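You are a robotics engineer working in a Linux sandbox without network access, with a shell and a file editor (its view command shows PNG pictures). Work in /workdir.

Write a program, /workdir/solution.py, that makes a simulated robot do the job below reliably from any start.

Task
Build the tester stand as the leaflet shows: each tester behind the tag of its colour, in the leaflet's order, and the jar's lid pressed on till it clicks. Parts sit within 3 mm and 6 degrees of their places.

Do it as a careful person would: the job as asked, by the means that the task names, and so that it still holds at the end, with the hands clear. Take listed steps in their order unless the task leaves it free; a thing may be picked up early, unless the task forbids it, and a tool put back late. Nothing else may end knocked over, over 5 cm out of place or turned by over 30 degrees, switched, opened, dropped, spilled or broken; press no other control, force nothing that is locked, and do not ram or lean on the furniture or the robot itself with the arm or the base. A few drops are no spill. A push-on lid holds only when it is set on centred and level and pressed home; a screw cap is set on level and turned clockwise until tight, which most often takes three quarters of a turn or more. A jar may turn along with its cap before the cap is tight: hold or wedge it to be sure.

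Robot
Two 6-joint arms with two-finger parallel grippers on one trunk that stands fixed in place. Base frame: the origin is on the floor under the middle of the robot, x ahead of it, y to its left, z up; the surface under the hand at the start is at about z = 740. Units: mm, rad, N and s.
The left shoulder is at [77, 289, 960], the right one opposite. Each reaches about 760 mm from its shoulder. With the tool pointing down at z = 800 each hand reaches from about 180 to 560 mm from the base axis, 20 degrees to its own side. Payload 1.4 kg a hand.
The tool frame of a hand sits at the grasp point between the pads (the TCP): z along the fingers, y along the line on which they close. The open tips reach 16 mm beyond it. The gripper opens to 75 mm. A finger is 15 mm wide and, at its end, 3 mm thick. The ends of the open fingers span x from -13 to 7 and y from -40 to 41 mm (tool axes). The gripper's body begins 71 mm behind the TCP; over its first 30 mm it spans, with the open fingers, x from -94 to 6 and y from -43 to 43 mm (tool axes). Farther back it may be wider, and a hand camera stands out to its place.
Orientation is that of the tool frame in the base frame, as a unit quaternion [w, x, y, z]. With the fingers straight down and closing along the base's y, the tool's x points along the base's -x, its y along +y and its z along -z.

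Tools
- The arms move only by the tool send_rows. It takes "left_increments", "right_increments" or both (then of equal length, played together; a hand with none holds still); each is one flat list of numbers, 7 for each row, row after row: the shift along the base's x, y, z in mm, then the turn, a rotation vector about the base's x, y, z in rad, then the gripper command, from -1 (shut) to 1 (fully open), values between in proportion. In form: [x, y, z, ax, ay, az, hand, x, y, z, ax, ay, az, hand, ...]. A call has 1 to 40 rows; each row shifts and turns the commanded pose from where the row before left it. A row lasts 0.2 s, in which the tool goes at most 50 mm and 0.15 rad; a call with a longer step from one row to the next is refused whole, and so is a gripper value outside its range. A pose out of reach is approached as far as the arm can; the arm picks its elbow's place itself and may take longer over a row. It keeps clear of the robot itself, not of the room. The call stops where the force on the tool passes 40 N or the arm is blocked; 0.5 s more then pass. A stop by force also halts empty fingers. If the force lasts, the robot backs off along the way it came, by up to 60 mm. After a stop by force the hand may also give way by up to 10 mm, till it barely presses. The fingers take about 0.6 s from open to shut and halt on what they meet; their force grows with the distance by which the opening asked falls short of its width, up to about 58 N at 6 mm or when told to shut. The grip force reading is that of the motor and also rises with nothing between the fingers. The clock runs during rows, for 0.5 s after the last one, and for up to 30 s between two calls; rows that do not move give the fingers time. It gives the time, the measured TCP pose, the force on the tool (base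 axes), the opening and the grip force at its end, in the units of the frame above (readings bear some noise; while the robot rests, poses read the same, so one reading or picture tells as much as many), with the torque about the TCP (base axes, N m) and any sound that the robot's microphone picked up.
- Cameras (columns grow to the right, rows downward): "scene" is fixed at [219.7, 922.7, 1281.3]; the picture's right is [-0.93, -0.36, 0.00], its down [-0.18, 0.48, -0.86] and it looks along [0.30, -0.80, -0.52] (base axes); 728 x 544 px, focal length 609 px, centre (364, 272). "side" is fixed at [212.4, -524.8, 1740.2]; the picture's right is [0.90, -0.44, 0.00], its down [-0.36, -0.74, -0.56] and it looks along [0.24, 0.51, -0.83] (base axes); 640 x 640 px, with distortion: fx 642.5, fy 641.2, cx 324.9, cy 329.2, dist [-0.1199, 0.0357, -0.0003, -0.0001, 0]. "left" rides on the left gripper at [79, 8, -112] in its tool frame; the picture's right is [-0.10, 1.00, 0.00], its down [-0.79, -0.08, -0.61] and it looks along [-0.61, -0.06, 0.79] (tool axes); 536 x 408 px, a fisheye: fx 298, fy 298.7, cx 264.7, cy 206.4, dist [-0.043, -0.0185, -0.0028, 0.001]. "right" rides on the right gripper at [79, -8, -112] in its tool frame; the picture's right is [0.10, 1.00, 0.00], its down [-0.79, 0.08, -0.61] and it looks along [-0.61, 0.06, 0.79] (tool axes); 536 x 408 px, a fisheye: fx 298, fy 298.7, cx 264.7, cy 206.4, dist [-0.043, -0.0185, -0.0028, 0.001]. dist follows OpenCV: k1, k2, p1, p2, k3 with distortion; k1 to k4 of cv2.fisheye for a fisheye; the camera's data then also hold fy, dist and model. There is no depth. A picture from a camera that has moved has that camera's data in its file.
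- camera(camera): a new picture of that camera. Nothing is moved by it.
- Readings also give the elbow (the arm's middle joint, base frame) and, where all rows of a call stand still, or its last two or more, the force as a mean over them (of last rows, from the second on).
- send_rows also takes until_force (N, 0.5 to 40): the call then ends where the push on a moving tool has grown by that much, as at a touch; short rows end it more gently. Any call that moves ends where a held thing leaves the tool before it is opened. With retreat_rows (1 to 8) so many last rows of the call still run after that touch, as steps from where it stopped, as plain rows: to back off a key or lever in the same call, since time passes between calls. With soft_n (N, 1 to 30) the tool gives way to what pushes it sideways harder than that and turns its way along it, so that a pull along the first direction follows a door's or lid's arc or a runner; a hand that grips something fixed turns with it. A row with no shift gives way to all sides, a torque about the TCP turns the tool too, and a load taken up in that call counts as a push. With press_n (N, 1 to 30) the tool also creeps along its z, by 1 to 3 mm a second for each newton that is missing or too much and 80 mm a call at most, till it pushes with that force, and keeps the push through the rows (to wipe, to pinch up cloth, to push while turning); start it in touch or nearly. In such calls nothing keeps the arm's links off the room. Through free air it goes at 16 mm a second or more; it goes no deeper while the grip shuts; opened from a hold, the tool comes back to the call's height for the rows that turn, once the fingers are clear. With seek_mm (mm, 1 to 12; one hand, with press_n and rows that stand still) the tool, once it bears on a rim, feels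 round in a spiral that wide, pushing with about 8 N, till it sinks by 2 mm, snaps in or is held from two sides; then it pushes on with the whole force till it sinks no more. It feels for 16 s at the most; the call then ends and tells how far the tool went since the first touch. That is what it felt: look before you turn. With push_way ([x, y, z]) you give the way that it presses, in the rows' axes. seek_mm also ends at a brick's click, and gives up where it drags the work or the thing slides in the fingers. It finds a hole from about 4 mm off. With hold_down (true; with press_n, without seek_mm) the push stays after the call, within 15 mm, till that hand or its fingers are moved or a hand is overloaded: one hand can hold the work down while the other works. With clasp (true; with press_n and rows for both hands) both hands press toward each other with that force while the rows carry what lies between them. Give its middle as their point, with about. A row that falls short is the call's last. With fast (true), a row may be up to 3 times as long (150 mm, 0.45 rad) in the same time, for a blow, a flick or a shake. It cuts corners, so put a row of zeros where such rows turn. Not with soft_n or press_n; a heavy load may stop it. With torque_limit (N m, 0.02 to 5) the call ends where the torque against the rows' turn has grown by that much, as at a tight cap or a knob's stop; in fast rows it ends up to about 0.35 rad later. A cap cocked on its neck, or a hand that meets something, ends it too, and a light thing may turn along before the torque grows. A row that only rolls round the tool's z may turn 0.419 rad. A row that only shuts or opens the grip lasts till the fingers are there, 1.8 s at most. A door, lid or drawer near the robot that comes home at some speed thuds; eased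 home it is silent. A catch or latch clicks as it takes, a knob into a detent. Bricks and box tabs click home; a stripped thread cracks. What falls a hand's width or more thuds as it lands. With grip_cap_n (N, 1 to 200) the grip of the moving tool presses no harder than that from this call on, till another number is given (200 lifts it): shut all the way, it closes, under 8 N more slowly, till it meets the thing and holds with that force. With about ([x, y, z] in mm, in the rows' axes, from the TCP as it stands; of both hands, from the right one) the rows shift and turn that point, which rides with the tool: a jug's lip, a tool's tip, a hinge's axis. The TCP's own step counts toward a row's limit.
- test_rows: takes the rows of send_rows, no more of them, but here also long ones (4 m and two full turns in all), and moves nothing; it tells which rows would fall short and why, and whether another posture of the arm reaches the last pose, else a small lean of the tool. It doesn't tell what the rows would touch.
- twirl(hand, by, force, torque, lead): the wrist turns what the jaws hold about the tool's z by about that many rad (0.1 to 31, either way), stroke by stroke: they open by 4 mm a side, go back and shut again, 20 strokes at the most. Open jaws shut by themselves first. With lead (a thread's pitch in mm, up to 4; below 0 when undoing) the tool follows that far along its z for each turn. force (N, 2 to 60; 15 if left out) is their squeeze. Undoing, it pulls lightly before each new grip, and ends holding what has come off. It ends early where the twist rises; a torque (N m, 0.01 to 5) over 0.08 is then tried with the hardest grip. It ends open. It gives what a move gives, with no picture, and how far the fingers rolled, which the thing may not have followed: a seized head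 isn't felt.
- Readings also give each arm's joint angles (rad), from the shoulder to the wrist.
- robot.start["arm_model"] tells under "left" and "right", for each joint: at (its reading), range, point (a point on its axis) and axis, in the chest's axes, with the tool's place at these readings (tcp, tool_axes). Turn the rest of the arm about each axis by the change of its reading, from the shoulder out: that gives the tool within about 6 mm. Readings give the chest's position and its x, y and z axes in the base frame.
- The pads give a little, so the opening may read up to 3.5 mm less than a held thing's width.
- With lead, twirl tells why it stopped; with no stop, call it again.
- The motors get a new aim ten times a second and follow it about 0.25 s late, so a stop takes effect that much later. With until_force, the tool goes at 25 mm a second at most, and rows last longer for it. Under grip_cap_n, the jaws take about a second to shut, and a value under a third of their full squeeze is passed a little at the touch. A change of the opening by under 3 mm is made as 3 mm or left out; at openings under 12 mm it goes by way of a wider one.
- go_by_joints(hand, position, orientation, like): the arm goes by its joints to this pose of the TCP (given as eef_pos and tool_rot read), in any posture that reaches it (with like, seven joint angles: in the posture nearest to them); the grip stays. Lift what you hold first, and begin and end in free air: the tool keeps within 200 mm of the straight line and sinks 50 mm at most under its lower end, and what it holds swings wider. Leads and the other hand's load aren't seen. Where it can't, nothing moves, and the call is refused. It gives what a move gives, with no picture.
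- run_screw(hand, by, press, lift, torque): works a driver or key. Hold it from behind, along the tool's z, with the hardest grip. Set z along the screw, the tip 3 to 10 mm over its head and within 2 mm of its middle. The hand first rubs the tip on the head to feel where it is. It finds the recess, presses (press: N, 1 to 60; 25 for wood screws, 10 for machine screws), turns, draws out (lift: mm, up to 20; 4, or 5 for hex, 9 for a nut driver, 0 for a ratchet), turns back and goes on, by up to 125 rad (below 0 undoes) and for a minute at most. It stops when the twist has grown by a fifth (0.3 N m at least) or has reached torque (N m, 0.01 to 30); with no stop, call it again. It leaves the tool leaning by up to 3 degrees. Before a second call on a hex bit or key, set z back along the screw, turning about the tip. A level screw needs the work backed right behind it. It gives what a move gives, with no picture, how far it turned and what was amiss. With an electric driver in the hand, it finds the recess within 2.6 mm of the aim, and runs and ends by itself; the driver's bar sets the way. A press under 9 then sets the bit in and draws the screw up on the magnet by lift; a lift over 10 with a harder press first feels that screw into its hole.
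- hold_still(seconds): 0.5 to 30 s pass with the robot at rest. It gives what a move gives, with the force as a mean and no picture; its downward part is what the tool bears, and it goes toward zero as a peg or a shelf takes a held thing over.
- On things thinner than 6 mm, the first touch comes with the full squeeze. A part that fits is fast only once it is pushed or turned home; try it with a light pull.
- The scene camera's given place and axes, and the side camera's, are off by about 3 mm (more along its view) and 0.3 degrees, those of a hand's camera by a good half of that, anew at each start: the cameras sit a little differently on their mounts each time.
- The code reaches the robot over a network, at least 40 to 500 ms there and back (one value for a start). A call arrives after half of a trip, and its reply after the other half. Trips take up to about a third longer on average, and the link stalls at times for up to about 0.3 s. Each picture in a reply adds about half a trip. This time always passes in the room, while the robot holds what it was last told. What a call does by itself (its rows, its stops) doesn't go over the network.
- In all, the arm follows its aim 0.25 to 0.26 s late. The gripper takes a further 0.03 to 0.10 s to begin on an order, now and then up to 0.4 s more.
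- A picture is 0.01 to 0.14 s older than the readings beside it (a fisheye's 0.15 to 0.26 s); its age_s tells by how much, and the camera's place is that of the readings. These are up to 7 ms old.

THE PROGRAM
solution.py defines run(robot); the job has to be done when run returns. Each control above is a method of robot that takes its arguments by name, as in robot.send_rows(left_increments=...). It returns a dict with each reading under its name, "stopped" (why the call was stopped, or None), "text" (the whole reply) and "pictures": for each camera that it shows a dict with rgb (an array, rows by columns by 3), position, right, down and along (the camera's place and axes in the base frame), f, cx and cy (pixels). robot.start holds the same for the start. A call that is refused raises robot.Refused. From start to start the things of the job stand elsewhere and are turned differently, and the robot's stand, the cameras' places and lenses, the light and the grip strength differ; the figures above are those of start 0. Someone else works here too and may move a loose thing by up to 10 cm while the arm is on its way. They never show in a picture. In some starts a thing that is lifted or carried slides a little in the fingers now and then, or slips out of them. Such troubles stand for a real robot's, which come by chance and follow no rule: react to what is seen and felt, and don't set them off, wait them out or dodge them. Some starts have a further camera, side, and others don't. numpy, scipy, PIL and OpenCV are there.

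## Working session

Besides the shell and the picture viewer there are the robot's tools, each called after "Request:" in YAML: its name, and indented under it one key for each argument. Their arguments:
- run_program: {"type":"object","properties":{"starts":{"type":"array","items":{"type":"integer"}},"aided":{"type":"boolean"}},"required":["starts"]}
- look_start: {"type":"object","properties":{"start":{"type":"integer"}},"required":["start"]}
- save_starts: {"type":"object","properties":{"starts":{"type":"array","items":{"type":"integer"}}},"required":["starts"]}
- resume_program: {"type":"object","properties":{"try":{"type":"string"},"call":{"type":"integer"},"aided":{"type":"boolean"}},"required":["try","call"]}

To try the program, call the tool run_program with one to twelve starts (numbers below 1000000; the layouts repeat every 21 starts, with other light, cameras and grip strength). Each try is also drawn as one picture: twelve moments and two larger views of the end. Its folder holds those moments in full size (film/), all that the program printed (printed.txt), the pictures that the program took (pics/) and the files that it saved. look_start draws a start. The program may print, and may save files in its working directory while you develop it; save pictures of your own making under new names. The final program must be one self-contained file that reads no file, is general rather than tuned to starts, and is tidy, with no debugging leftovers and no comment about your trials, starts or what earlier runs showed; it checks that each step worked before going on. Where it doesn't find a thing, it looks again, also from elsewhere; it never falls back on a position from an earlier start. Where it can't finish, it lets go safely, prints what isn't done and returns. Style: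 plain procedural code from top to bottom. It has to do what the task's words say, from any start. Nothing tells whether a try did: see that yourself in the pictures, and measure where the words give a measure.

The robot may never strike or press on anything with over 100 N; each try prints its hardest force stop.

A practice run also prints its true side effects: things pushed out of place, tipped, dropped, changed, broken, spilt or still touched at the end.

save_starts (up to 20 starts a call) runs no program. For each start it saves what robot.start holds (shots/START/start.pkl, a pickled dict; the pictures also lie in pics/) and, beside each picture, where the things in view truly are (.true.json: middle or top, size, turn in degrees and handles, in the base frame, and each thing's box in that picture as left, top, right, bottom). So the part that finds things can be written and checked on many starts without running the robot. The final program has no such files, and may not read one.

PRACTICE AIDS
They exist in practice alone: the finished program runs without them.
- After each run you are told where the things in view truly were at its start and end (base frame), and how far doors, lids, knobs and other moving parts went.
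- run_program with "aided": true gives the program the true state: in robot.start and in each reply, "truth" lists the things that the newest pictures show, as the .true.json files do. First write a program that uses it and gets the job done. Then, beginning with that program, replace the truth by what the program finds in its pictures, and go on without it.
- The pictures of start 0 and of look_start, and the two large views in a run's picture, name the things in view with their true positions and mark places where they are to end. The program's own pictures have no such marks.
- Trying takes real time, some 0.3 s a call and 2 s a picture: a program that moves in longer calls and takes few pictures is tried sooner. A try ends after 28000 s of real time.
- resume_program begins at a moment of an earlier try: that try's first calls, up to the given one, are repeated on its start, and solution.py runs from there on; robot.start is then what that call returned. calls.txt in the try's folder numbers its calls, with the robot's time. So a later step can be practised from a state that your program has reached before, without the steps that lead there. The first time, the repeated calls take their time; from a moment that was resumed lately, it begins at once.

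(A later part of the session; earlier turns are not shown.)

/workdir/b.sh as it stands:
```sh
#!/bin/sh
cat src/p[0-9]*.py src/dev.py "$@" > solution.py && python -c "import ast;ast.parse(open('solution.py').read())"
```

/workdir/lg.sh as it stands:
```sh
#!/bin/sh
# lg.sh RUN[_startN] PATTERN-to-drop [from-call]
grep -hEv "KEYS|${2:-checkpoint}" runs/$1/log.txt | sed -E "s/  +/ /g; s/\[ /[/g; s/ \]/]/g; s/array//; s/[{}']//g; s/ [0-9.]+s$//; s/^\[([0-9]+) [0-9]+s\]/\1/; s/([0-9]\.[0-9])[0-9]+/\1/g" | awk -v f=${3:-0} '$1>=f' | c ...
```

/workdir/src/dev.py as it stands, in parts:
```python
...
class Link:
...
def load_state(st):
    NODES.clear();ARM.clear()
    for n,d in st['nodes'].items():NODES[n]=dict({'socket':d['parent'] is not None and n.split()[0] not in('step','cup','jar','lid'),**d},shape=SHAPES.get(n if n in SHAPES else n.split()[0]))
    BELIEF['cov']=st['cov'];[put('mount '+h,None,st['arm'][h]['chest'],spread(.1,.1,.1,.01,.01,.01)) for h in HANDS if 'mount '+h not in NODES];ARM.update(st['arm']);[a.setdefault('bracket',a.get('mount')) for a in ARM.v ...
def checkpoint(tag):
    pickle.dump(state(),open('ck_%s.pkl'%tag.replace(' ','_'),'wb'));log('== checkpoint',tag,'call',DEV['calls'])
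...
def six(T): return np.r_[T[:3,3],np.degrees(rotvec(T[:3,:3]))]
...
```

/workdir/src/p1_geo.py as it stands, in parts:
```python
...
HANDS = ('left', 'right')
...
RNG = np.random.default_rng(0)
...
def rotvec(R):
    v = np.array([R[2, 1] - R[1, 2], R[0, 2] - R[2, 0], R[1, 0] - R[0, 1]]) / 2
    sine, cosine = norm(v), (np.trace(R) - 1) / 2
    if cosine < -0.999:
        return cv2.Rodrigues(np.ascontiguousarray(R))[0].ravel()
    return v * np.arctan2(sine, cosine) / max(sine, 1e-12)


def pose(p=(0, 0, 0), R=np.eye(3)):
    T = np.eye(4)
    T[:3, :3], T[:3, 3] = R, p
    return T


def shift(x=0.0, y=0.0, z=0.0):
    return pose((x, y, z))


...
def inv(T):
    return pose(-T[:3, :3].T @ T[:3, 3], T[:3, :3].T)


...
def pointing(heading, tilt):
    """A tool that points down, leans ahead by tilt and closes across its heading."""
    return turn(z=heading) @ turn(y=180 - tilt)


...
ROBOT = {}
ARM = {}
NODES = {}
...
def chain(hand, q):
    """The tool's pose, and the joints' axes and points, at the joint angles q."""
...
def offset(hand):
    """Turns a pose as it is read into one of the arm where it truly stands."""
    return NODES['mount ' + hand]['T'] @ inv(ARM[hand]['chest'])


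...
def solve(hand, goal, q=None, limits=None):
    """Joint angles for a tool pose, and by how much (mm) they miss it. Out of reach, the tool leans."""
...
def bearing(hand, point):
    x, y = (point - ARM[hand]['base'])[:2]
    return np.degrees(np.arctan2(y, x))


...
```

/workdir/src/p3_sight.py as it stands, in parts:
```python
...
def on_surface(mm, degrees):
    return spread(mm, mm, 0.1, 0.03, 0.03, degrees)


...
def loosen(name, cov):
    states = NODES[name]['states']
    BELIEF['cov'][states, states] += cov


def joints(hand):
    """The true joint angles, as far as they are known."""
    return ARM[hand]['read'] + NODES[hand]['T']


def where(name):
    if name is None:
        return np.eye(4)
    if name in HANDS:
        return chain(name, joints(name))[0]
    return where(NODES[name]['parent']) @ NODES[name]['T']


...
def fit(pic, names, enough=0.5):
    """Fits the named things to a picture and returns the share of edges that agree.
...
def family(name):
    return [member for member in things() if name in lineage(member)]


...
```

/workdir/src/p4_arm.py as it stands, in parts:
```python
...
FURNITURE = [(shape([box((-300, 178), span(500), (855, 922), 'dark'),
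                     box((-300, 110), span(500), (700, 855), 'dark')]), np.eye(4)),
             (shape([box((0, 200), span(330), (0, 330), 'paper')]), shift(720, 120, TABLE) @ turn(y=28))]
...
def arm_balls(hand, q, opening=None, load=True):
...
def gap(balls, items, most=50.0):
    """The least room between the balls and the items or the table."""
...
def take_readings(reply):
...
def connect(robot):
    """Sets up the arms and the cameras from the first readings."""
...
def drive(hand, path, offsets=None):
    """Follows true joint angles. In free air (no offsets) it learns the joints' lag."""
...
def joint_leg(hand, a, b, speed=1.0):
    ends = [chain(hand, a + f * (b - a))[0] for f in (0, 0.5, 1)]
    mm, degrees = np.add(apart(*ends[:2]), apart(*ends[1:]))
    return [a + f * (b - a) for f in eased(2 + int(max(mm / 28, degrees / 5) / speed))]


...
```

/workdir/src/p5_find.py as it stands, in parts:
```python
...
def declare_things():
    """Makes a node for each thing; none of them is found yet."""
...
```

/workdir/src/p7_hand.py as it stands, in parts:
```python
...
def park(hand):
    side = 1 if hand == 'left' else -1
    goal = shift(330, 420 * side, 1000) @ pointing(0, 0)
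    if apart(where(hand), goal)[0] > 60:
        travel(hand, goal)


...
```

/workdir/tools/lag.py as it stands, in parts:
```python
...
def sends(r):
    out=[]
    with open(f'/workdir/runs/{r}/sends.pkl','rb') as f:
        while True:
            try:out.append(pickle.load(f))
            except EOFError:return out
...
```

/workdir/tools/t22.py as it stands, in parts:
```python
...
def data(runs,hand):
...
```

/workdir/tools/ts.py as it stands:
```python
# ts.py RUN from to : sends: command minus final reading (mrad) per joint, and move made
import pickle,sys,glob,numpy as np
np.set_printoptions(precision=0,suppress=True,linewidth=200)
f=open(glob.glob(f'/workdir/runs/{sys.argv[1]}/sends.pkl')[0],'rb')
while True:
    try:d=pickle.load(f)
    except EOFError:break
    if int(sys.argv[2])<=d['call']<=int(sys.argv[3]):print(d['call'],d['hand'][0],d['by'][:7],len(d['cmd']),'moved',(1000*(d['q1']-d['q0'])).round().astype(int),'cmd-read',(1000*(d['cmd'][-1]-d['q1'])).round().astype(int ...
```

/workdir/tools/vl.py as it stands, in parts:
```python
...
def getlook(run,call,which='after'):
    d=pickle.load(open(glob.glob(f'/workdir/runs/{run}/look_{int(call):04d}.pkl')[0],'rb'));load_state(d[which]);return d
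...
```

View /workdir/viz/v.png

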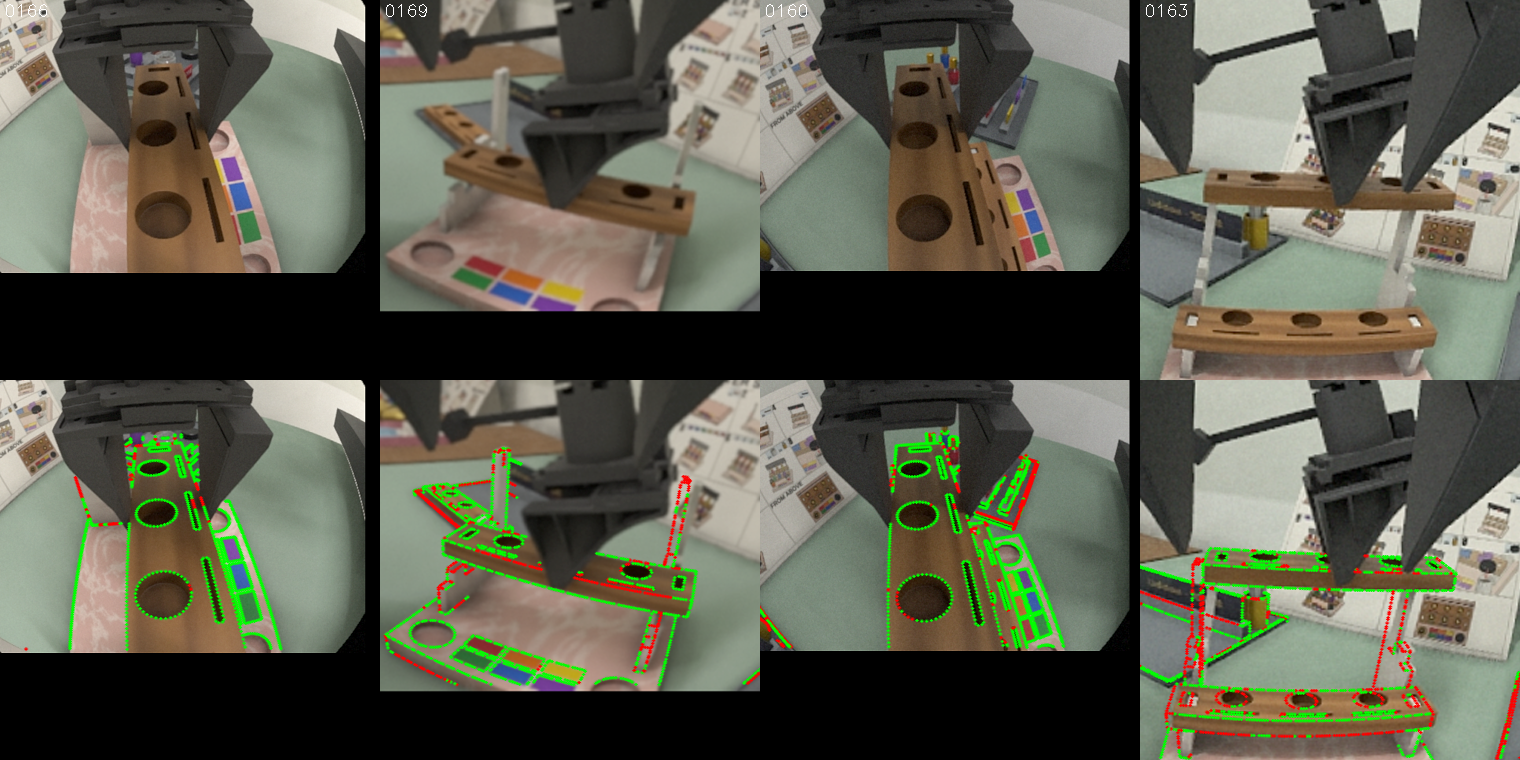

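```bash
cd /workdir && ./lg.sh 022_start0 "guess|checkpoint" 178 | head -8;  ./lg.sh 022_start11 "guess|checkpoint|cannot" 426 | head -16; ./lg.sh 022_start3 "guess|checkpoint" 120 | head -8; ./lg.sh 022_start7 "guess|checkpoint|look|watch|friction" | cut -c1-100| head -70
```

```text
178 pressed [0.4 0.6 -0.4 -0.1 0.2 0.0] -0.1
180 relaxed [-0.0 -0.4 0.0 -0.1 0.0 -0.0]
183 look right plinth: 0.8, left tray: 0.9, right tray: 0.9, step 2: 0.8
184 look left plinth: 0.9, right tray: 0.8, left tray: 0.9, step 2: 0.8
184 DONE step 2 [-0.0 0.2 0.0 -0.0 0.0 -0.1] lean 0.0 (([-1.1, -0.2, 0. , -0.]), 0)
184 PICK board [-14.0 -14.6 4.2] [0. 0. 48.] 8.0
184 TROUBLE a pose is out of reach
184 PICK board [-14.0 -14.6 4.2] [0. 0. 48.] 8.0
427 look right right tray: 0.8, tester blue: 0.9
429 look right right tray: 0.9, tester blue: 1.0
435 shut [1.8 -0.2 0.9 -0.2 0.2 0.1] 0.0
437 TROUBLE the fingers missed the tester blue
437 PICK tester blue [10.4 9.9 9.9] [0. 0. 69.3] 40.0
440 look right right tray: 0.9, tester blue: 0.0
440 TROUBLE the tester blue is not where it was
440 watch right 0.1 [585.3 -315.3 895.6 -55.2 140.9 14.8]
443 look right right tray: 0.8, plinth: 0.8, left tray: 0.8
444 look scene plinth: 0.8, left tray: 0.9, right tray: 0.8
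445 look side plinth: 0.8, left tray: 0.8, right tray: 0.9
445 watch right 0.2 [524.8 -336.1 909.5 -53.2 156.8 7.0]
447 look right right tray: 0.8, plinth: 0.8, left tray: 0.8
447 watch right -0.1 [561.6 -156.7 944.9 12.3 149.5 -3.3]
449 look right right tray: 0.8
449 watch right 0.1 [560.1 -340.1 944.9 7.0 149.8 -1.9]
124 shut [-3.0 0.9 0.2 -0.2 -0.4 0.2] 19.0
125 watch right 0.6 [299.6 140.1 890.7 -69.7 119.5 28.9]
126 !! None ["right hand out of reach, approached as far as the arm can: row 2 (row 2: the arm would meet the robots body; short by 23.0 mm and 0.0 ra
126 TROUBLE the arm was stopped on its way
126 watch right 0.6 [299.6 140.1 890.7 -69.7 119.5 28.9]
127 !! None ["right hand out of reach, approached as far as the arm can: row 1 (row 1: the arm would meet the robots body; short by 16.0 mm and 0.0 ra
127 TROUBLE the arm was stopped on its way
127 watch right 0.6 [299.6 140.1 890.7 -69.7 119.5 28.9]
11 FOUND pl 1/0 | le 0/0 | ri 2/0 | st 1/0 | st 1/0 | cup l [98, 58] | jar r [-40, -64] | lid r [-12
11 STROKE right 0 100 [470.6 33.8 121.2] [428.2 -12.2 100.9]
22 shut [-0.7 -0.4 -1.1 0.0 -0.1 -0.1] 15.4
27 STROKE right 0 150 [431.1 -16.4 99.0] [342.4 42.0 71.5]
35 shut [0.4 0.6 0.6 -0.0 0.2 0.0] 15.4
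40 STROKE left 2 125 [349.9 40.9 69.7] [394.3 -23.2 44.3]
50 shut [-0.3 1.0 -1.3 -0.3 0.2 0.0] 15.4
55 STROKE left 1 150 [394.9 -27.8 43.6] [352.5 51.3 14.0]
64 shut [0.3 0.4 -1.6 -0.2 -0.1 0.1] 15.4
65 !! None ["left hand out of reach, approached as far as the arm can: row 14 (row 14: the arm would
68 !! None ["left hand out of reach, approached as far as the arm can: row 1 (row 1: the arm would m
69 STROKE left 3 75 [362.1 31.2 21.9] [337.8 -32.8 14.4]
80 shut [78.7 -15.0 -23.9 0.7 20.9 0.9] 0.0
82 TROUBLE the fingers missed the plinth
82 STROKE left 3 100 [362.4 32.7 21.5] [353.6 -40.2 4.8]
93 shut [46.7 -17.6 -15.3 3.0 12.5 0.9] 0.0
95 TROUBLE the fingers missed the plinth
95 STROKE left 3 100 [362.1 32.7 21.3] [353.1 -40.1 4.6]
106 shut [29.0 -21.1 -11.4 4.5 7.4 0.5] 0.0
108 TROUBLE the fingers missed the plinth
108 STROKE left 3 100 [362.2 32.5 21.4] [353.3 -40.3 4.7]
119 shut [8.8 -0.7 -11.8 -0.1 2.6 0.2] 0.0
121 TROUBLE the fingers missed the plinth
121 STROKE left 3 100 [362.5 32.4 21.4] [353.6 -40.4 4.7]
131 shut [-1.8 -0.2 -1.3 0.0 -0.4 0.4] 15.4
136 STROKE left 3 50 [320.8 -63.7 -0.8] [351.9 -28.3 3.3]
147 shut [1.9 -17.0 -11.1 0.2 0. 0.3] 0.0
149 TROUBLE the fingers missed the plinth
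149 STROKE left 3 50 [320.9 -63.3 -0.8] [352.1 -28. 3.2]
160 shut [3.5 -2.9 -11.9 -0.3 0.5 0.0] 0.0
162 TROUBLE the fingers missed the plinth
162 STROKE left 3 50 [321.5 -63.5 -0.8] [352.7 -28.2 3.2]
173 shut [0.1 1.1 -12.3 -0.7 0.2 -0.4] 0.0
175 TROUBLE the fingers missed the plinth
175 STROKE left 3 75 [321.4 -63.1 -0.9] [368.1 -9.5 4.9]
183 !! stopped in row 3 (left hand): the force on the tool passed its limit at 40 N (the readings ar
184 shut [-15.2 4.9 1.7 3.8 -5.2 -0.5] 16.2
189 STROKE right 0 125 [377.0 -45.3 2.4] [350.1 29.5 -22.6]
197 shut [0.9 -0.0 1.3 0.1 0.2 -0.1] 15.4
202 STROKE left 1 100 [346.8 36.8 -24.4] [406.1 13.4 -43.4]
214 shut [40.6 -104.4 -34.7 16.8 14.4 1.9] 0.0
216 TROUBLE the fingers missed the plinth
216 STROKE left 1 100 [346.6 37.3 -24.4] [405.9 13.9 -43.4]
227 shut [27.7 -52.8 -20.0 9.1 9.4 1.0] 0.0
229 TROUBLE the fingers missed the plinth
229 STROKE left 1 100 [346.7 37.7 -24.4] [406.0 14.3 -43.4]
240 shut [5.1 -16.4 -11.6 2.5 2.2 -0.1] 0.0
242 TROUBLE the fingers missed the plinth
242 STROKE left 1 100 [345.8 37.5 -24.6] [405.0 13.9 -43.6]
253 shut [3.9 -1.7 -11.0 -0.0 2.2 0.2] 0.0
255 TROUBLE the fingers missed the plinth
255 STROKE left 1 100 [346.7 37.2 -24.5] [405.9 13.7 -43.5]
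265 shut [2.2 -0.1 -0.9 -0.2 0.6 0.3] 15.4
270 PICK side 1 [10.8 9.8 9.8] [0. 50. 108.] 40.0
281 shut [0.2 -0.1 -0.4 0.0 0.3 -0.3] 0.0
283 TROUBLE the fingers missed the side 1
283 PICK side 1 [9.8 9.8 9.8] [0. 50. 108.] 50.0
285 TROUBLE the side 1 is not where it was
287 PICK side 1 [10.7 9.7 9.8] [0. 50. 108.] 40.0
289 TROUBLE the side 1 is not where it was
291 PICK side 1 [-98.5 7.2 -100.] [0. 50. 108.] 30.0
293 TROUBLE the side 1 is not where it was
295 PICK side 1 [-98. 9.9 -100.] [0. 50. 108.] 30.0
297 TROUBLE the side 1 is not where it was
299 PICK side 1 [-98.0 9.9 -100.] [0. 50. 108.] 30.0
301 TROUBLE the side 1 is not where it was
301 GAVE UP the side 1 is not where it was
```

```bash
cd /workdir && python tools/ts.py 022_start7 62 82; python tools/ts.py 022_start7 203 215;  python tools/ts.py 022_start7 271 283; grep -h '!!' runs/022_start*/log.txt | cut -c1-260 | head -12
```

```text
62 l glide 1 moved [ -7  -2   3 -10 -13  -2] cmd-read [ 1  0 -9 -5  0  3] F [0. 0. 1.]
63 l glide 3 moved [  5  33  13 -44   6   2] cmd-read [ 5 17  4 -9 11  1] F [-0.  0.  1.]
64 l grip 3 moved [-1 -2  2  1  4 -3] cmd-read [ 3  1 -2 -3 -1  5] F [-1.  0.  0.]
65 l drag 21 moved [ -36 -288  554 -196   -7 -412] cmd-read [ -36 -152  219 -157   11 -179] F [ 4. -9. -3.]
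66 l drag 3 moved [ 0  0 -1  1  0  0] cmd-read [ 2 -2  1 -3  3  3] F [ 4. -9. -3.]
67 l let_go 3 moved [ 0  0  3 21 -2  4] cmd-read [  2  -1  -3 -23   5  -1] F [ 3. -8. -0.]
68 l glide 7 moved [ 1 -9  0  6 -1 -1] cmd-read [   1 -123  -71  179    4    3] F [ 3. -9. -1.]
70 l travel 9 moved [-556  170 -449  434  146 -521] cmd-read [  34   19  -60 -170 -151   -6] F [-2.  1.  0.]
72 l glide 7 moved [ -8  50   6 -67  17 -10] cmd-read [  41   17  -44 -201 -170  -13] F [-1.  1.  0.]
74 l glide 6 moved [ 15   4  -5  -6 -13  -4] cmd-read [  38   18  -52 -199 -166  -12] F [-2.  2.  0.]
75 l glide 6 moved [ 10  -2  -1 -10  -8  -4] cmd-read [  35   21  -59 -196 -165  -10] F [-1.  1. -0.]
76 l glide 5 moved [  1   2 -17   7 -12   6] cmd-read [  39   20  -49 -210 -161   -1] F [-2.  2.  1.]
77 l glide 11 moved [  7  33  27 -66  -3  -6] cmd-read [  35   23  -42 -203 -165  -11] F [1. 0. 0.]
78 l glide 5 moved [  2   1 -25   1  -7   6] cmd-read [  34   24  -44 -211 -165   -3] F [-1.  2.  0.]
79 l glide 4 moved [ -1  -3  19 -17   1 -11] cmd-read [  29   27  -43 -201 -173   -8] F [-1.  1. -1.]
80 l grip 3 moved [ -7   2  16 114 110  13] cmd-read [  34    4  -56 -163 -155  -18] F [-1.  1.  0.]
81 l let_go 3 moved [-16   4  33  76 111  28] cmd-read [  43    2  -73 -125 -156  -33] F [-0. -0.  0.]
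82 l glide 7 moved [ -6 -55 -23 242  98  72] cmd-read [  61  -19 -132 -101 -169  -49] F [-0.  0. -1.]
203 r travel 22 moved [-1432  -504    33   505    28  -283] cmd-read [ -7 -13  -1   9  -2 -14] F [-2.  3. -2.]
204 l travel 15 moved [ 841  -39  868 -866    7 1984] cmd-read [  9 -18   6  -4   8   8] F [1. 0. 0.]
206 l glide 9 moved [  6 101  64 -63   7   0] cmd-read [5 9 7 2 7 3] F [ 0. -0.  1.]
208 l glide 6 moved [  3 -40  13  -1   8   1] cmd-read [  7 -15   3   8  10   7] F [ 2.  0. -0.]
209 l glide 6 moved [-1 -5  2  4  3 -1] cmd-read [  9 -17   7  10  14  10] F [ 2.  0. -0.]
210 l glide 6 moved [ 4 -6  7  2 15  5] cmd-read [  7 -17   6  14   7   7] F [ 1.  0. -1.]
211 l glide 12 moved [  0  69   7 -71 -24   6] cmd-read [ 9 32 25  8 38  2] F [ 1.  2. 10.]
212 l glide 6 moved [  1 -24  21 -15  22  -4] cmd-read [ 8 -9  9 29 24  5] F [ 2. -0. -0.]
213 l glide 6 moved [-3 -5  5  8  7  2] cmd-read [  5 -12  11  27  24   4] F [ 2. -1.  1.]
214 l grip 3 moved [   0   41  -91 -100 -120   -3] cmd-read [ 1 10 -8 -2 -4  1] F [ 1. -1.  0.]
215 l let_go 3 moved [  -2   34  -81 -103 -116   -2] cmd-read [  2  17 -17   1  -8   0] F [-1.  1. -0.]
271 l travel 15 moved [ -687   -19  -254  -436  -151 -1370] cmd-read [ -5 -27  -2 -16   1 -10] F [-1. -2. -1.]
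273 l grip 3 moved [ 3  6 -5  4 -1  2] cmd-read [ 2  1 13 -9 12  3] F [-1. -1. -1.]
274 l glide 4 moved [ -58  177 -177  126  -82   -6] cmd-read [-2  6  3 -1  3 -2] F [-3. -1. -0.]
276 l glide 4 moved [-110  179 -278  203 -222   45] cmd-read [-4 10 -3  7 -7 10] F [-4. -4. -1.]
277 l glide 1 moved [  0 -11  16 -21   0  -2] cmd-read [ -6 -36  19 -15  -7  -1] F [4. 1. 0.]
278 l glide 1 moved [ -6 -13 -10  19  -7   2] cmd-read [ -2 -26 -10  12  -1   4] F [ 0. -1. -1.]
279 l glide 6 moved [ 18  76  23 -92  33  18] cmd-read [  6   9  14 -12  13   6] F [-1. -0.  1.]
280 l glide 1 moved [ -2 -12 -23  32 -23  -5] cmd-read [ -3 -34  -1  -1  -7  -3] F [ 1. -1. -2.]
281 l grip 3 moved [ 0  4 -1 -3  2  1] cmd-read [  2 -12   9  -5   7   2] F [0. 0. 0.]
282 l let_go 3 moved [ 0 -1  3 -9  0  1] cmd-read [ 3 -7  5  1 10  2] F [1. 0. 0.]
283 l glide 7 moved [-25 -93 -35 132 -15 -21] cmd-read [ -3 -28  -5  10  -5  -6] F [0. 0. 0.]
[171 396s] !! None ["left hand out of reach, approached as far as the arm can: row 12 (row 12: the arm would meet the robot's body; short by 4.0 mm and 0.017 rad)"]
[54 261s] !! None ["right hand out of reach, approached as far as the arm can: row 12 (row 12: the arm would meet the robot's body; short by 8.0 mm and 0.017 rad)"]
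[57 263s] !! None ["right hand out of reach, approached as far as the arm can: row 1 (row 1: the arm would meet the robot's body; short by 11.0 mm and 0.0 rad)"]
[126 406s] !! None ["right hand out of reach, approached as far as the arm can: row 2 (row 2: the arm would meet the robot's body; short by 23.0 mm and 0.052 rad)"]
[127 408s] !! None ["right hand out of reach, approached as far as the arm can: row 1 (row 1: the arm would meet the robot's body; short by 16.0 mm and 0.07 rad)"]
[128 409s] !! None ["right hand out of reach, approached as far as the arm can: row 1 (row 1: the arm would meet the robot's body; short by 17.0 mm and 0.07 rad)"]
[129 410s] !! None ["right hand out of reach, approached as far as the arm can: row 1 (row 1: the arm would meet the robot's body; short by 16.0 mm and 0.07 rad)"]
[130 412s] !! None ["right hand out of reach, approached as far as the arm can: row 1 (row 1: the arm would meet the robot's body; short by 17.0 mm and 0.07 rad)"]
[131 413s] !! None ["right hand out of reach, approached as far as the arm can: row 1 (row 1: the arm would meet the robot's body; short by 16.0 mm and 0.07 rad)"]
[167 459s] !! stopped in row 20 (left hand): the arm was blocked; the commanded pose is now the measured one []
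[65 253s] !! None ["left hand out of reach, approached as far as the arm can: row 14 (row 14: the arm would meet the robot's body; short by 12.0 mm and 0.035 rad)"]
[68 254s] !! None ["left hand out of reach, approached as far as the arm can: row 1 (row 1: the arm would meet the robot's body; short by 6.0 mm and 0.0 rad)"]
```

```bash
cd /workdir && cat > dev/x1.py <<'EOF'
def run(robot):
    connect(Link(robot));declare_things()
    def say(tag):
        r=ROBOT['reply'];print(tag,six(ARM['right']['pose']).round(1),'|',[l for l in r['text'].split('\n') if not l.startswith(('left_','right_','chest','t:'))],r['stopped'])
    def rows(n,*v):
        take_readings(robot.send_rows(right_increments=[*v,1.0]*n));say('rows %d %s'%(n,v))
    drive('right',joint_leg('right',joints('right'),solve('right',shift(330,-60,900)@pointing(0,30))[0]));say('at')
    rows(2,0,0,0,0,0,0)
    rows(10,-20,0,0,0,0,0)
    rows(2,0,0,0,0,0,0)
    rows(1,10,0,0,0,0,0)
    rows(2,0,0,0,0,0,0)
    rows(5,20,0,0,0,0,0)
    r=robot.test_rows(right_increments=[-100,0,0,0,0,0,1,-100,0,0,0,0,0,1,200,0,0,0,0,0,1]);print(r)
    rows(10,-20,0,0,0,0.03,0)
    rows(5,20,0,0,0,0,0)
    r=ROBOT['reply']
    take_readings(robot.go_by_joints(hand='right',position=list(r['right_eef_pos']),orientation=list(r['right_tool_rot']),like=list(r['right_joint angles'])));say('joints')
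    rows(2,0,0,0,0,0,0)
EOF
./b.sh dev/x1.py; S=380 python tools/vl.py 022_start11 429::220 440::220 443:tester_blue:300
```

```text
(no output)
```

Request:
run_program:
  starts: [3]
  aided: true

```text
start 3: the program ran to its end; ended at 17 s after 12 calls; force stops 0; side effects: none; picture: runs/023_start3/film.png
truly, at the start (base frame, mm): pink stone plinth middle [522.0, 127.0, 750.0], turned 37.0 degrees; stepped side middle [578.0, 501.0, 825.0], turned -3.0 degrees; stepped side middle [621.0, 498.0, 825.0], turned -3.0 degrees; wooden step middle [392.0, 457.0, 754.0], turned -93.0 degrees; wooden step middle [468.0, 452.0, 754.0], turned -93.0 degrees; name board middle [530.0, 449.0, 778.0], turned -93.0 degrees; red scent tag middle [471.0, -109.0, 763.0], turned -89.0 degrees; red tester middle [587.0, -177.0, 784.0], turned -89.0 degrees; orange scent tag middle [474.0, -249.0, 763.0], turned -89.0 degrees; orange tester middle [645.0, -106.0, 784.0], turned -89.0 degrees; yellow scent tag middle [431.0, -110.0, 763.0], turned -89.0 degrees; yellow tester middle [647.0, -176.0, 784.0], turned -89.0 degrees; green scent tag middle [473.0, -179.0, 763.0], turned -89.0 degrees; green tester middle [588.0, -247.0, 784.0], turned -89.0 degrees; blue scent tag middle [434.0, -250.0, 763.0], turned -89.0 degrees; blue tester middle [648.0, -246.0, 784.0], turned -89.0 degrees
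truly, at the end (base frame, mm): pink stone plinth middle [522.0, 127.0, 750.0], turned 37.0 degrees; stepped side middle [578.0, 501.0, 825.0], turned -3.0 degrees; stepped side middle [621.0, 498.0, 825.0], turned -3.0 degrees; wooden step middle [392.0, 457.0, 754.0], turned -93.0 degrees; wooden step middle [468.0, 452.0, 754.0], turned -93.0 degrees; name board middle [530.0, 449.0, 778.0], turned -93.0 degrees; red scent tag middle [471.0, -109.0, 763.0], turned -89.0 degrees; red tester middle [587.0, -177.0, 784.0], turned -89.0 degrees; orange scent tag middle [474.0, -249.0, 763.0], turned -89.0 degrees; orange tester middle [645.0, -106.0, 784.0], turned -89.0 degrees; yellow scent tag middle [431.0, -110.0, 763.0], turned -89.0 degrees; yellow tester middle [647.0, -176.0, 784.0], turned -89.0 degrees; green scent tag middle [473.0, -179.0, 763.0], turned -89.0 degrees; green tester middle [588.0, -247.0, 784.0], turned -89.0 degrees; blue scent tag middle [434.0, -250.0, 763.0], turned -89.0 degrees; blue tester middle [648.0, -246.0, 784.0], turned -89.0 degrees
ame': 'stepped side', 'centre': [621.0, 498.0, 825.0], 'size': [8.0, 120.0, 155.0], 'yaw': -3.0, 'tilt': 0, 'foot_top_z': [748.0, 903.0]}, {'name': 'wooden step', 'centre': [392.0, 457.0, 754.0], 'size': [216.0, 48.0, 16.0], 'yaw': -93.0, 'tilt': 0, 'foot_top_z': [746.0, 762.0]}, {'name': 'wooden step', 'centre': [468.0, 452.0, 754.0], 'size': [216.0, 48.0, 16.0], 'yaw': -93.0, 'tilt': 0, 'foot_top_z': [746.0, 762.0]}, {'name': 'name board', 'centre': [530.0, 449.0, 778.0], 'size': [222.0, 4.0, 60.0], 'yaw': -93.0, 'tilt': 0, 'foot_top_z': [748.0, 808.0]}, {'name': 'red scent tag', 'centre': [471.0, -109.0, 763.0], 'size': [36.0, 3.0, 30.0], 'yaw': -89.0, 'tilt': 0, 'foot_top_z': [748.0, 778.0]},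 {'name': 'red tester', 'centre': [587.0, -177.0, 784.0], 'size': [25.0, 25.0, 72.0], 'yaw': -89.0, 'tilt': 0, 'foot_top_z': [748.0, 820.0]}, {'name': 'orange scent tag', 'centre': [474.0, -249.0, 763.0], 'size': [36.0, 3.0, 30.0], 'yaw': -89.0, 'tilt': 0, 'foot_top_z': [748.0, 778.0]}, {'name': 'orange tester', 'centre': [645.0, -106.0, 784.0], 'size': [25.0, 25.0, 72.0], 'yaw': -89.0, 'tilt': 0, 'foot_top_z': [748.0, 820.0]}, {'name': 'yellow scent tag', 'centre': [431.0, -110.0, 763.0], 'size': [36.0, 3.0, 30.0], 'yaw': -89.0, 'tilt': 0, 'foot_top_z': [748.0, 778.0]}, {'name': 'yellow tester', 'centre': [647.0, -176.0, 784.0], 'size': [25.0, 25.0, 72.0], 'yaw': -89.0, 'tilt': 0, 'foot_top_z': [748.0, 820.0]}, {'name': 'green scent tag', 'centre': [473.0, -179.0, 763.0], 'size': [36.0, 3.0, 30.0], 'yaw': -89.0, 'tilt': 0, 'foot_top_z': [748.0, 778.0]}, {'name': 'green tester', 'centre': [588.0, -247.0, 784.0], 'size': [25.0, 25.0, 72.0], 'yaw': -89.0, 'tilt': 0, 'foot_top_z': [748.0, 820.0]}, {'name': 'blue scent tag', 'centre': [434.0, -250.0, 763.0], 'size': [36.0, 3.0, 30.0], 'yaw': -89.0, 'tilt': 0, 'foot_top_z': [748.0, 778.0]}, {'name': 'blue tester', 'centre': [648.0, -246.0, 784.0], 'size': [25.0, 25.0, 72.0], 'yaw': -89.0, 'tilt': 0, 'foot_top_z': [748.0, 820.0]}], 'pictures': {}}
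rows 10 (-20, 0, 0, 0, 0.03, 0) [ 43.4 -58.8 904.8   0.5 165.6   1. ] | ["right joints allow a turn about the tool's z of: [0.349, -0.873]"] None
rows 5 (20, 0, 0, 0, 0, 0) [140.2 -64.5 903.3   0.5 165.9  -0.5] | ["right joints allow a turn about the tool's z of: [0.698, -3.491]"] None
joints [140.1 -64.8 903.4   0.5 165.7  -0.7] | [] None
rows 2 (0, 0, 0, 0, 0, 0) [140.3 -64.8 903.4   0.5 165.7  -0.7] | ["right joints allow a turn about the tool's z of: [0.698, -3.491]"] None
```

View /workdir/viz/v.png

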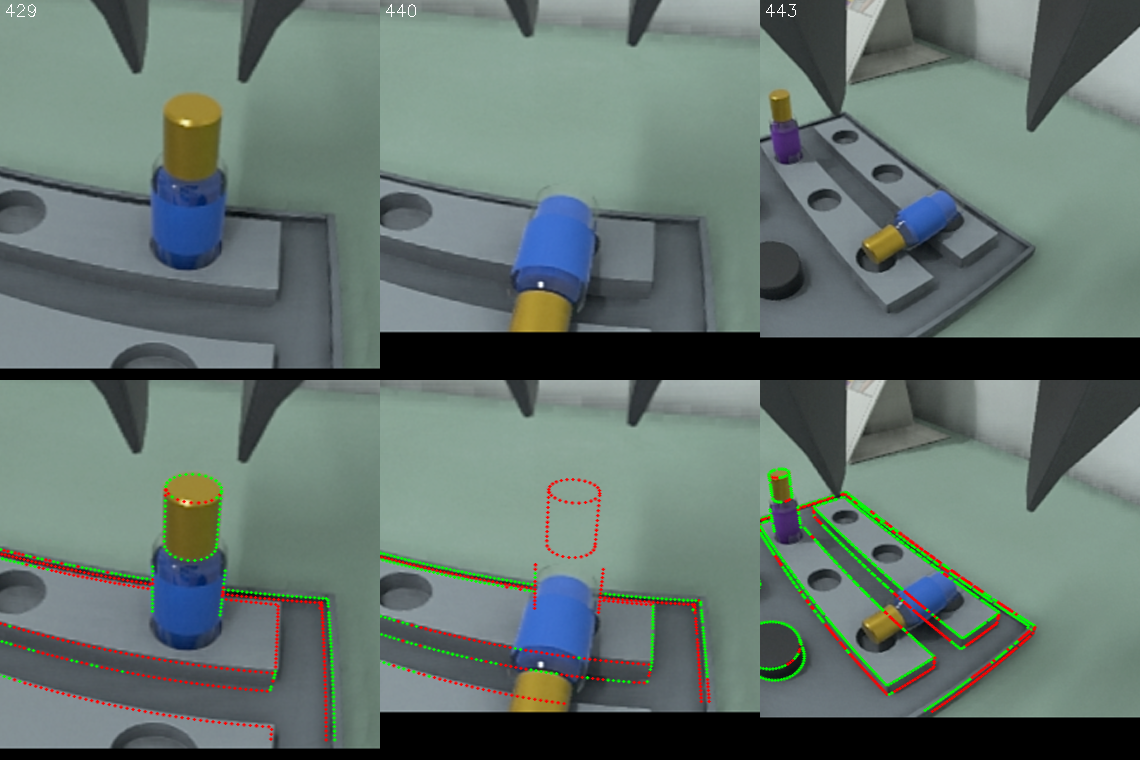

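```bash
cd /workdir && cut -c1-330 runs/023_start3/printed.txt | head -9; python - <<'EOF'
exec(open('/workdir/tools/vl.py').read().split("if __name__")[0])
for c in (398,400,427,429):
  try:
    d=getlook('022_start11',c);pic=dict(d['pic']);n=d['wanted'][0]
  except Exception as e:print(c,'none');continue
  a=inv(where('right'))@where(n);print(c,n,pic['share'],'in tray',six(NODES[n]['T']),'hand err',np.degrees(NODES['right']['T']))
  load_state(d['before']);print('   before',six(NODES[n]['T']),np.degrees(NODES['right']['T']),six(where('right tray')))
  loosen('right',np.eye(6)*.02**2);loosen('right tray',on_surface(3,1));print('   refit',fit(pic,family('right tray')),fit(pic,family('right tray')),six(inv(inv(where('right'))@where(n))@a),np.degrees(NODES['right']['T']),six(where('right tray')))
EOF
python tools/ts.py 022_start11 426 436
```

```text
at [330.9 -60.2 902.9   0.5 150.    0.3] | ["right joints allow a turn about the tool's z of: [1.222, -2.967]"] None
rows 2 (0, 0, 0, 0, 0, 0) [330.9 -60.2 902.8   0.5 150.    0.3] | ["right joints allow a turn about the tool's z of: [1.222, -2.967]"] None
rows 10 (-20, 0, 0, 0, 0, 0) [131.4 -54.4 902.9   0.5 149.6   1.2] | ["right joints allow a turn about the tool's z of: [0.524, -1.92]"] None
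rows 2 (0, 0, 0, 0, 0, 0) [131.4 -54.3 902.9   0.5 149.6   1.2] | ["right joints allow a turn about the tool's z of: [0.524, -1.92]"] None
rows 1 (10, 0, 0, 0, 0, 0) [139.3 -57.7 902.8   0.3 149.5   0.5] | ["right joints allow a turn about the tool's z of: [0.524, -2.269]"] None
rows 2 (0, 0, 0, 0, 0, 0) [139.3 -57.8 902.8   0.3 149.5   0.3] | ["right joints allow a turn about the tool's z of: [0.524, -2.269]"] None
rows 5 (20, 0, 0, 0, 0, 0) [238.8 -63.2 903.4   0.5 148.7  -0.2] | ["right joints allow a turn about the tool's z of: [1.047, -3.316]"] None
{'stopped': None, 'text': "right hand would fall short: row 2 (row 2: the arm would meet the robot's body; short by 30.0 mm and 0.0 rad; another posture of the arm reaches the last pose)", 'right hand would fall short': "row 2 (row 2: the arm would meet the robot's body; short by 30.0 mm and 0.0 rad; another posture of the arm r
rows 10 (-20, 0, 0, 0, 0.03, 0) [ 43.4 -58.8 904.8   0.5 165.6   1. ] | ["right joints allow a turn about the tool's z of: [0.349, -0.873]"] None
398 tester yellow {'plinth': np.float64(0.864960790278805), 'left tray': np.float64(0.9807054165953888), 'tester yellow': np.float64(0.9795606023418078)} in tray [57.9   6.93  3.98 -0.1  -0.24  0.  ] hand err [ 0.09 -0.01  0.37 -0.56  0.29 -3.38]
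   before [58.    6.94  3.99 -0.09 -0.48  0.  ] [ 0.03 -0.11  0.42 -0.48  0.35 -3.42] [ 584.11 -199.93  739.97   -0.07   -0.07  -91.1 ]
   refit -1.0 -1.0 [ 1.42 -1.08  0.09 -0.01  0.07 -0.14] [ 0.03 -0.11  0.42 -0.48  0.35 -3.42] [ 584.11 -199.93  739.97   -0.07   -0.07  -91.1 ]
400 tester green {'right tray': np.float64(0.928324444436175), 'tester green': np.float64(0.965283897977854)} in tray [70.26  0.37  8.11  0.01  0.02 -0.  ] hand err [ 0.03 -0.34  0.22 -0.45  0.14 -3.19]
   before [70.2   0.32  8.12  0.01  0.01 -0.  ] [ 0.09 -0.01  0.37 -0.56  0.29 -3.38] [ 584.13 -199.92  739.97   -0.07   -0.07  -91.1 ]
   refit 0.8509964441438523 0.8596553421413625 [-0.28 -0.02 -0.35  0.1   0.28 -0.1 ] [-0.09 -0.31  0.3  -0.81 -0.26 -3.11] [ 584.65 -199.73  739.97   -0.08   -0.07  -91.08]
427 tester blue {'right tray': np.float64(0.8735899282509282), 'tester blue': np.float64(0.9845790221496161)} in tray [70.23 60.42  7.9   0.    0.05 -0.  ] hand err [ 0.24 -0.46  0.37 -0.53  0.51 -3.14]
   before [70.2  60.35  7.9  -0.01  0.08 -0.  ] [ 0.26  0.09  0.52 -0.63  0.6  -3.27] [ 584.07 -199.95  739.96   -0.08   -0.07  -91.06]
   refit 0.8835809467943835 0.874783585365501 [-0.3  -0.44 -0.9  -0.12  0.34 -0.2 ] [ 0.12 -0.34  0.33 -0.58  0.17 -2.91] [ 584.17 -199.91  739.96   -0.08   -0.07  -90.98]
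429 tester blue {'right tray': np.float64(0.9036405197460816), 'tester blue': np.float64(0.9955998845198449)} in tray [70.32 60.68  8.35 -1.23 -0.24  0.  ] hand err [ 0.39 -0.53  0.38 -0.47  0.5  -3.11]
   before [70.23 60.42  7.9   0.    0.05 -0.  ] [ 0.24 -0.46  0.37 -0.53  0.51 -3.14] [ 584.06 -199.96  739.96   -0.08   -0.07  -91.05]
   refit 0.9357170163313203 0.9391530686991912 [-0.14 -0.83 -0.66 -1.55  0.04 -0.44] [ 0.26 -0.45  0.35 -0.28  0.24 -2.67] [ 583.48 -200.18  739.96   -0.08   -0.07  -90.94]
426 r travel 28 moved [-921  209 -208    4   17  -22] cmd-read [-3  6  9 -5  1 -3] F [-2. -0.  1.]
428 r glide 3 moved [ -3  53  15 -71   2   0] cmd-read [ -7  13  15 -11   2  -2] F [ 1. -1.  1.]
430 r glide 1 moved [   2   63 -108   88    5   -3] cmd-read [-6 -2 12 -5  3 -5] F [-4. -0. -2.]
431 r glide 1 moved [ -2  -9  16 -19   0   0] cmd-read [ -7 -29  13  -9   3   0] F [ 6.  0. -1.]
432 r glide 1 moved [-1  2 -9 15 -2  1] cmd-read [ -2 -15   6  -3   7  -2] F [ 4.  0. -1.]
433 r glide 5 moved [  6  64 -23 -58   6   0] cmd-read [ -5   2  14 -13   2  -2] F [3. 0. 0.]
434 r glide 1 moved [-5 -1  9  7 -2  0] cmd-read [ -8 -31  21  -3  -9  -6] F [ 2.  0. -1.]
435 r grip 3 moved [-1  0  4 -3 -4  0] cmd-read [ -4 -13  11  -5   1  -1] F [-0.  1. -1.]
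436 r let_go 3 moved [0 0 0 0 0 0] cmd-read [ -5 -13  14  -8  -3  -1] F [1. 0. 2.]
```

```bash
cd /workdir && python - <<'EOF'
exec(open('/workdir/tools/vl.py').read().split("if __name__")[0])
for c in (427,429,440):
  for w in ('before','after'):
    d=getlook('022_start11',c,w);n='tester blue';print(c,w,six(inv(where(n))@where('right')),ARM['right']['read'],six(where(n)))
import pickle
f=open('runs/022_start11/sends.pkl','rb')
while True:
    try:d=pickle.load(f)
    except EOFError:break
    if 426<=d['call']<=436:print(d['call'],d['q0'],six(chain('right',d['q1'])[0]),six(chain('right',d['cmd'][-1])[0]))
EOF
sed -n '424,437p' runs/022_start11/calls.txt | tr '\n' ';'
```

```text
427 before [  -0.48  -14.53  123.36 -114.92  106.83   30.62] [0.04 0.96 0.89 0.78 1.55 0.05] [ 643.12 -271.24  747.97   -0.03    0.    -91.06]
427 after [  -1.04  -13.27  129.49 -114.43  106.67   31.4 ] [0.04 0.96 0.89 0.78 1.55 0.05] [ 643.19 -271.27  747.98   -0.04   -0.03  -91.05]
429 before [   0.49   -5.83  101.03 -114.07  106.73   31.36] [0.04 1.01 0.9  0.71 1.56 0.05] [ 643.19 -271.27  747.98   -0.04   -0.03  -91.05]
429 after [  -0.74   -8.27  101.16 -113.38  106.1    32.88] [0.04 1.01 0.9  0.71 1.56 0.05] [ 643.44 -271.37  748.42   -1.23    0.72  -91.04]
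440 before [   1.57  -19.86  119.55 -107.13  101.99   39.15] [0.04 0.79 1.28 0.41 1.57 0.06] [ 643.44 -271.37  748.42   -1.23    0.72  -91.04]
440 after [   2.24  -20.5   118.26 -107.1   102.24   38.85] [0.04 0.79 1.28 0.41 1.57 0.06] [ 643.44 -271.4   748.43   -1.19    0.71  -91.04]
426 [0.96 0.75 1.1  0.77 1.54 0.07] [ 628.43 -268.66  874.39    0.31  150.28    2.96] [ 626.87 -270.47  868.72    0.29  150.85    2.77]
428 [0.04 0.96 0.89 0.78 1.55 0.05] [ 635.94 -270.16  845.99    0.62  150.06    2.8 ] [ 633.17 -274.79  834.65    1.11  151.03    2.46]
430 [0.04 1.01 0.9  0.71 1.56 0.05] [ 635.34 -270.16  839.39    0.47  152.54    2.36] [ 634.02 -274.31  836.8     0.61  152.81    1.95]
431 [0.04 1.07 0.8  0.79 1.56 0.05] [ 636.94 -271.36  840.79    0.63  151.84    2.35] [ 639.46 -276.06  853.71    1.19  150.35    2.  ]
432 [0.04 1.06 0.81 0.78 1.56 0.05] [ 635.44 -271.76  841.49    0.78  152.31    2.51] [ 636.44 -274.23  847.94    0.95  151.63    1.95]
433 [0.04 1.06 0.8  0.79 1.56 0.05] [ 646.04 -268.86  817.29    0.47  151.37    2.19] [ 645.36 -272.28  812.62    0.73  151.52    1.88]
434 [0.04 1.13 0.78 0.73 1.56 0.05] [ 642.44 -271.46  814.69    0.78  152.21    2.2 ] [ 642.27 -274.84  825.79    0.72  151.44    2.67]
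435 [0.04 1.13 0.79 0.74 1.56 0.05] [ 642.34 -271.46  813.99    0.78  152.2     2.51] [ 642.66 -274.06  818.21    1.05  151.79    2.34]
436 [0.04 1.13 0.79 0.74 1.56 0.05] [ 642.34 -271.66  813.99    0.78  152.2     2.51] [ 642.56 -274.06  817.51    1.05  151.78    2.65]
424 727.5 s camera;425 728.4 s camera;426 736.6 s send_rows;427 736.7 s camera;428 738.3 s send_rows;429 738.4 s camera;430 739.6 s send_rows;431 740.5 s send_rows;432 741.4 s send_rows;433 743.0 s send_rows;434 743.9 s send_rows;435 745.3 s send_rows;436 746.7 s send_rows;437 748.8 s send_rows;
```

```bash
cd /workdir && cat > dev/x1.py <<'EOF'
def run(robot):
    connect(Link(robot));declare_things();data=[]
    def say(tag):
        r=ROBOT['reply'];print(tag,six(ARM['right']['pose']).round(1),'|',[l for l in r['text'].split('\n') if not l.startswith(('left_','right_','chest','t:','right joints'))],r['stopped'])
    def rows(n,*v):
        take_readings(robot.send_rows(right_increments=[*v,1.0]*n));say('rows %d %s'%(n,v))
    for h in HANDS:park(h)
    for h,sg in (('left',1),('right',-1)):
        for k in range(500):
            p=np.array([RNG.uniform(190,400),sg*RNG.uniform(-170,450),RNG.uniform(765,1000)])
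            T=pose(p)@pointing(bearing(h,p)+RNG.uniform(-90,90),RNG.uniform(0,55));q,miss=solve(h,T)
            if miss>.1 or gap(arm_balls(h,q),FURNITURE[:1],200)>90 or gap(arm_balls(h,q),FURNITURE[:1],200)<-20:continue
            A,B=ARM[h]['command'],inv(offset(h))@T
            r=robot.test_rows(**{h+'_increments':[*(B[:3,3]-A[:3,3]).tolist(),*rotvec(B[:3,:3]@A[:3,:3].T).tolist(),1.0]})
            data.append((h,B,r['text']))
    pickle.dump(data,open('body.pkl','wb'));checkpoint('x')
    drive('right',joint_leg('right',joints('right'),solve('right',shift(240,-60,900)@pointing(0,30))[0]));say('at')
    rows(10,-20,0,0,0,0,0)
    rows(2,0,0,0,0,0,0)
    rows(1,5,0,0,0,0,0)
    rows(5,20,0,0,0,0,0)
    rows(8,-20,0,0,0,0,0)
    r=ROBOT['reply']
    try:take_readings(robot.go_by_joints(hand='right',position=list(r['right_eef_pos']),orientation=list(r['right_tool_rot']),like=list(r['right_joint angles'])));say('joints')
    except robot.Refused as e:print('refused',e)
    rows(5,20,0,0,0,0,0)
EOF
./b.sh dev/x1.py
```

```text
(no output)
```

Request:
run_program:
  starts: [3]
  aided: true

```text
start 3: the program ran to its end; ended at 86 s after 682 calls; force stops 0; side effects: none; picture: runs/024_start3/film.png
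truly, at the start (base frame, mm): pink stone plinth middle [522.0, 127.0, 750.0], turned 37.0 degrees; stepped side middle [578.0, 501.0, 825.0], turned -3.0 degrees; stepped side middle [621.0, 498.0, 825.0], turned -3.0 degrees; wooden step middle [392.0, 457.0, 754.0], turned -93.0 degrees; wooden step middle [468.0, 452.0, 754.0], turned -93.0 degrees; name board middle [530.0, 449.0, 778.0], turned -93.0 degrees; red scent tag middle [471.0, -109.0, 763.0], turned -89.0 degrees; red tester middle [587.0, -177.0, 784.0], turned -89.0 degrees; orange scent tag middle [474.0, -249.0, 763.0], turned -89.0 degrees; orange tester middle [645.0, -106.0, 784.0], turned -89.0 degrees; yellow scent tag middle [431.0, -110.0, 763.0], turned -89.0 degrees; yellow tester middle [647.0, -176.0, 784.0], turned -89.0 degrees; green scent tag middle [473.0, -179.0, 763.0], turned -89.0 degrees; green tester middle [588.0, -247.0, 784.0], turned -89.0 degrees; blue scent tag middle [434.0, -250.0, 763.0], turned -89.0 degrees; blue tester middle [648.0, -246.0, 784.0], turned -89.0 degrees
truly, at the end (base frame, mm): pink stone plinth middle [522.0, 127.0, 750.0], turned 37.0 degrees; stepped side middle [578.0, 501.0, 825.0], turned -3.0 degrees; stepped side middle [621.0, 498.0, 825.0], turned -3.0 degrees; wooden step middle [392.0, 457.0, 754.0], turned -93.0 degrees; wooden step middle [468.0, 452.0, 754.0], turned -93.0 degrees; name board middle [530.0, 449.0, 778.0], turned -93.0 degrees; red scent tag middle [471.0, -109.0, 763.0], turned -89.0 degrees; red tester middle [587.0, -177.0, 784.0], turned -89.0 degrees; orange scent tag middle [474.0, -249.0, 763.0], turned -89.0 degrees; orange tester middle [645.0, -106.0, 784.0], turned -89.0 degrees; yellow scent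 tag middle [431.0, -110.0, 763.0], turned -89.0 degrees; yellow tester middle [647.0, -176.0, 784.0], turned -89.0 degrees; green scent tag middle [473.0, -179.0, 763.0], turned -89.0 degrees; green tester middle [588.0, -247.0, 784.0], turned -89.0 degrees; blue scent tag middle [434.0, -250.0, 763.0], turned -89.0 degrees; blue tester middle [648.0, -246.0, 784.0], turned -89.0 degrees
at [240.7 -58.2 903.3   0.  150.    0.3] | [] None
rows 10 (-20, 0, 0, 0, 0, 0) [ 69.9 -61.6 900.8   0.6 149.7   0.9] | ["right hand out of reach, approached as far as the arm can: row 9 (row 9: the arm would meet the robot's body; short by 10.0 mm and 0.0 rad)"] None
rows 2 (0, 0, 0, 0, 0, 0) [ 69.9 -61.5 900.8   0.6 149.7   0.9] | [] None
rows 1 (5, 0, 0, 0, 0, 0) [ 72.5 -61.7 900.8   0.5 149.7   0.6] | [] None
rows 5 (20, 0, 0, 0, 0, 0) [174.6 -61.7 902.6   0.5 148.8   0.2] | [] None
rows 8 (-20, 0, 0, 0, 0, 0) [ 70.9 -59.3 901.    0.6 149.7   1.2] | ["right hand out of reach, approached as far as the arm can: row 6 (row 6: the arm would meet the robot's body; short by 17.0 mm and 0.0 rad)"] None
joints [ 70.9 -59.  901.    0.8 149.7   1.4] | [] None
rows 5 (20, 0, 0, 0, 0, 0) [172.2 -61.  900.5   0.5 149.4   0.5] | [] None
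```

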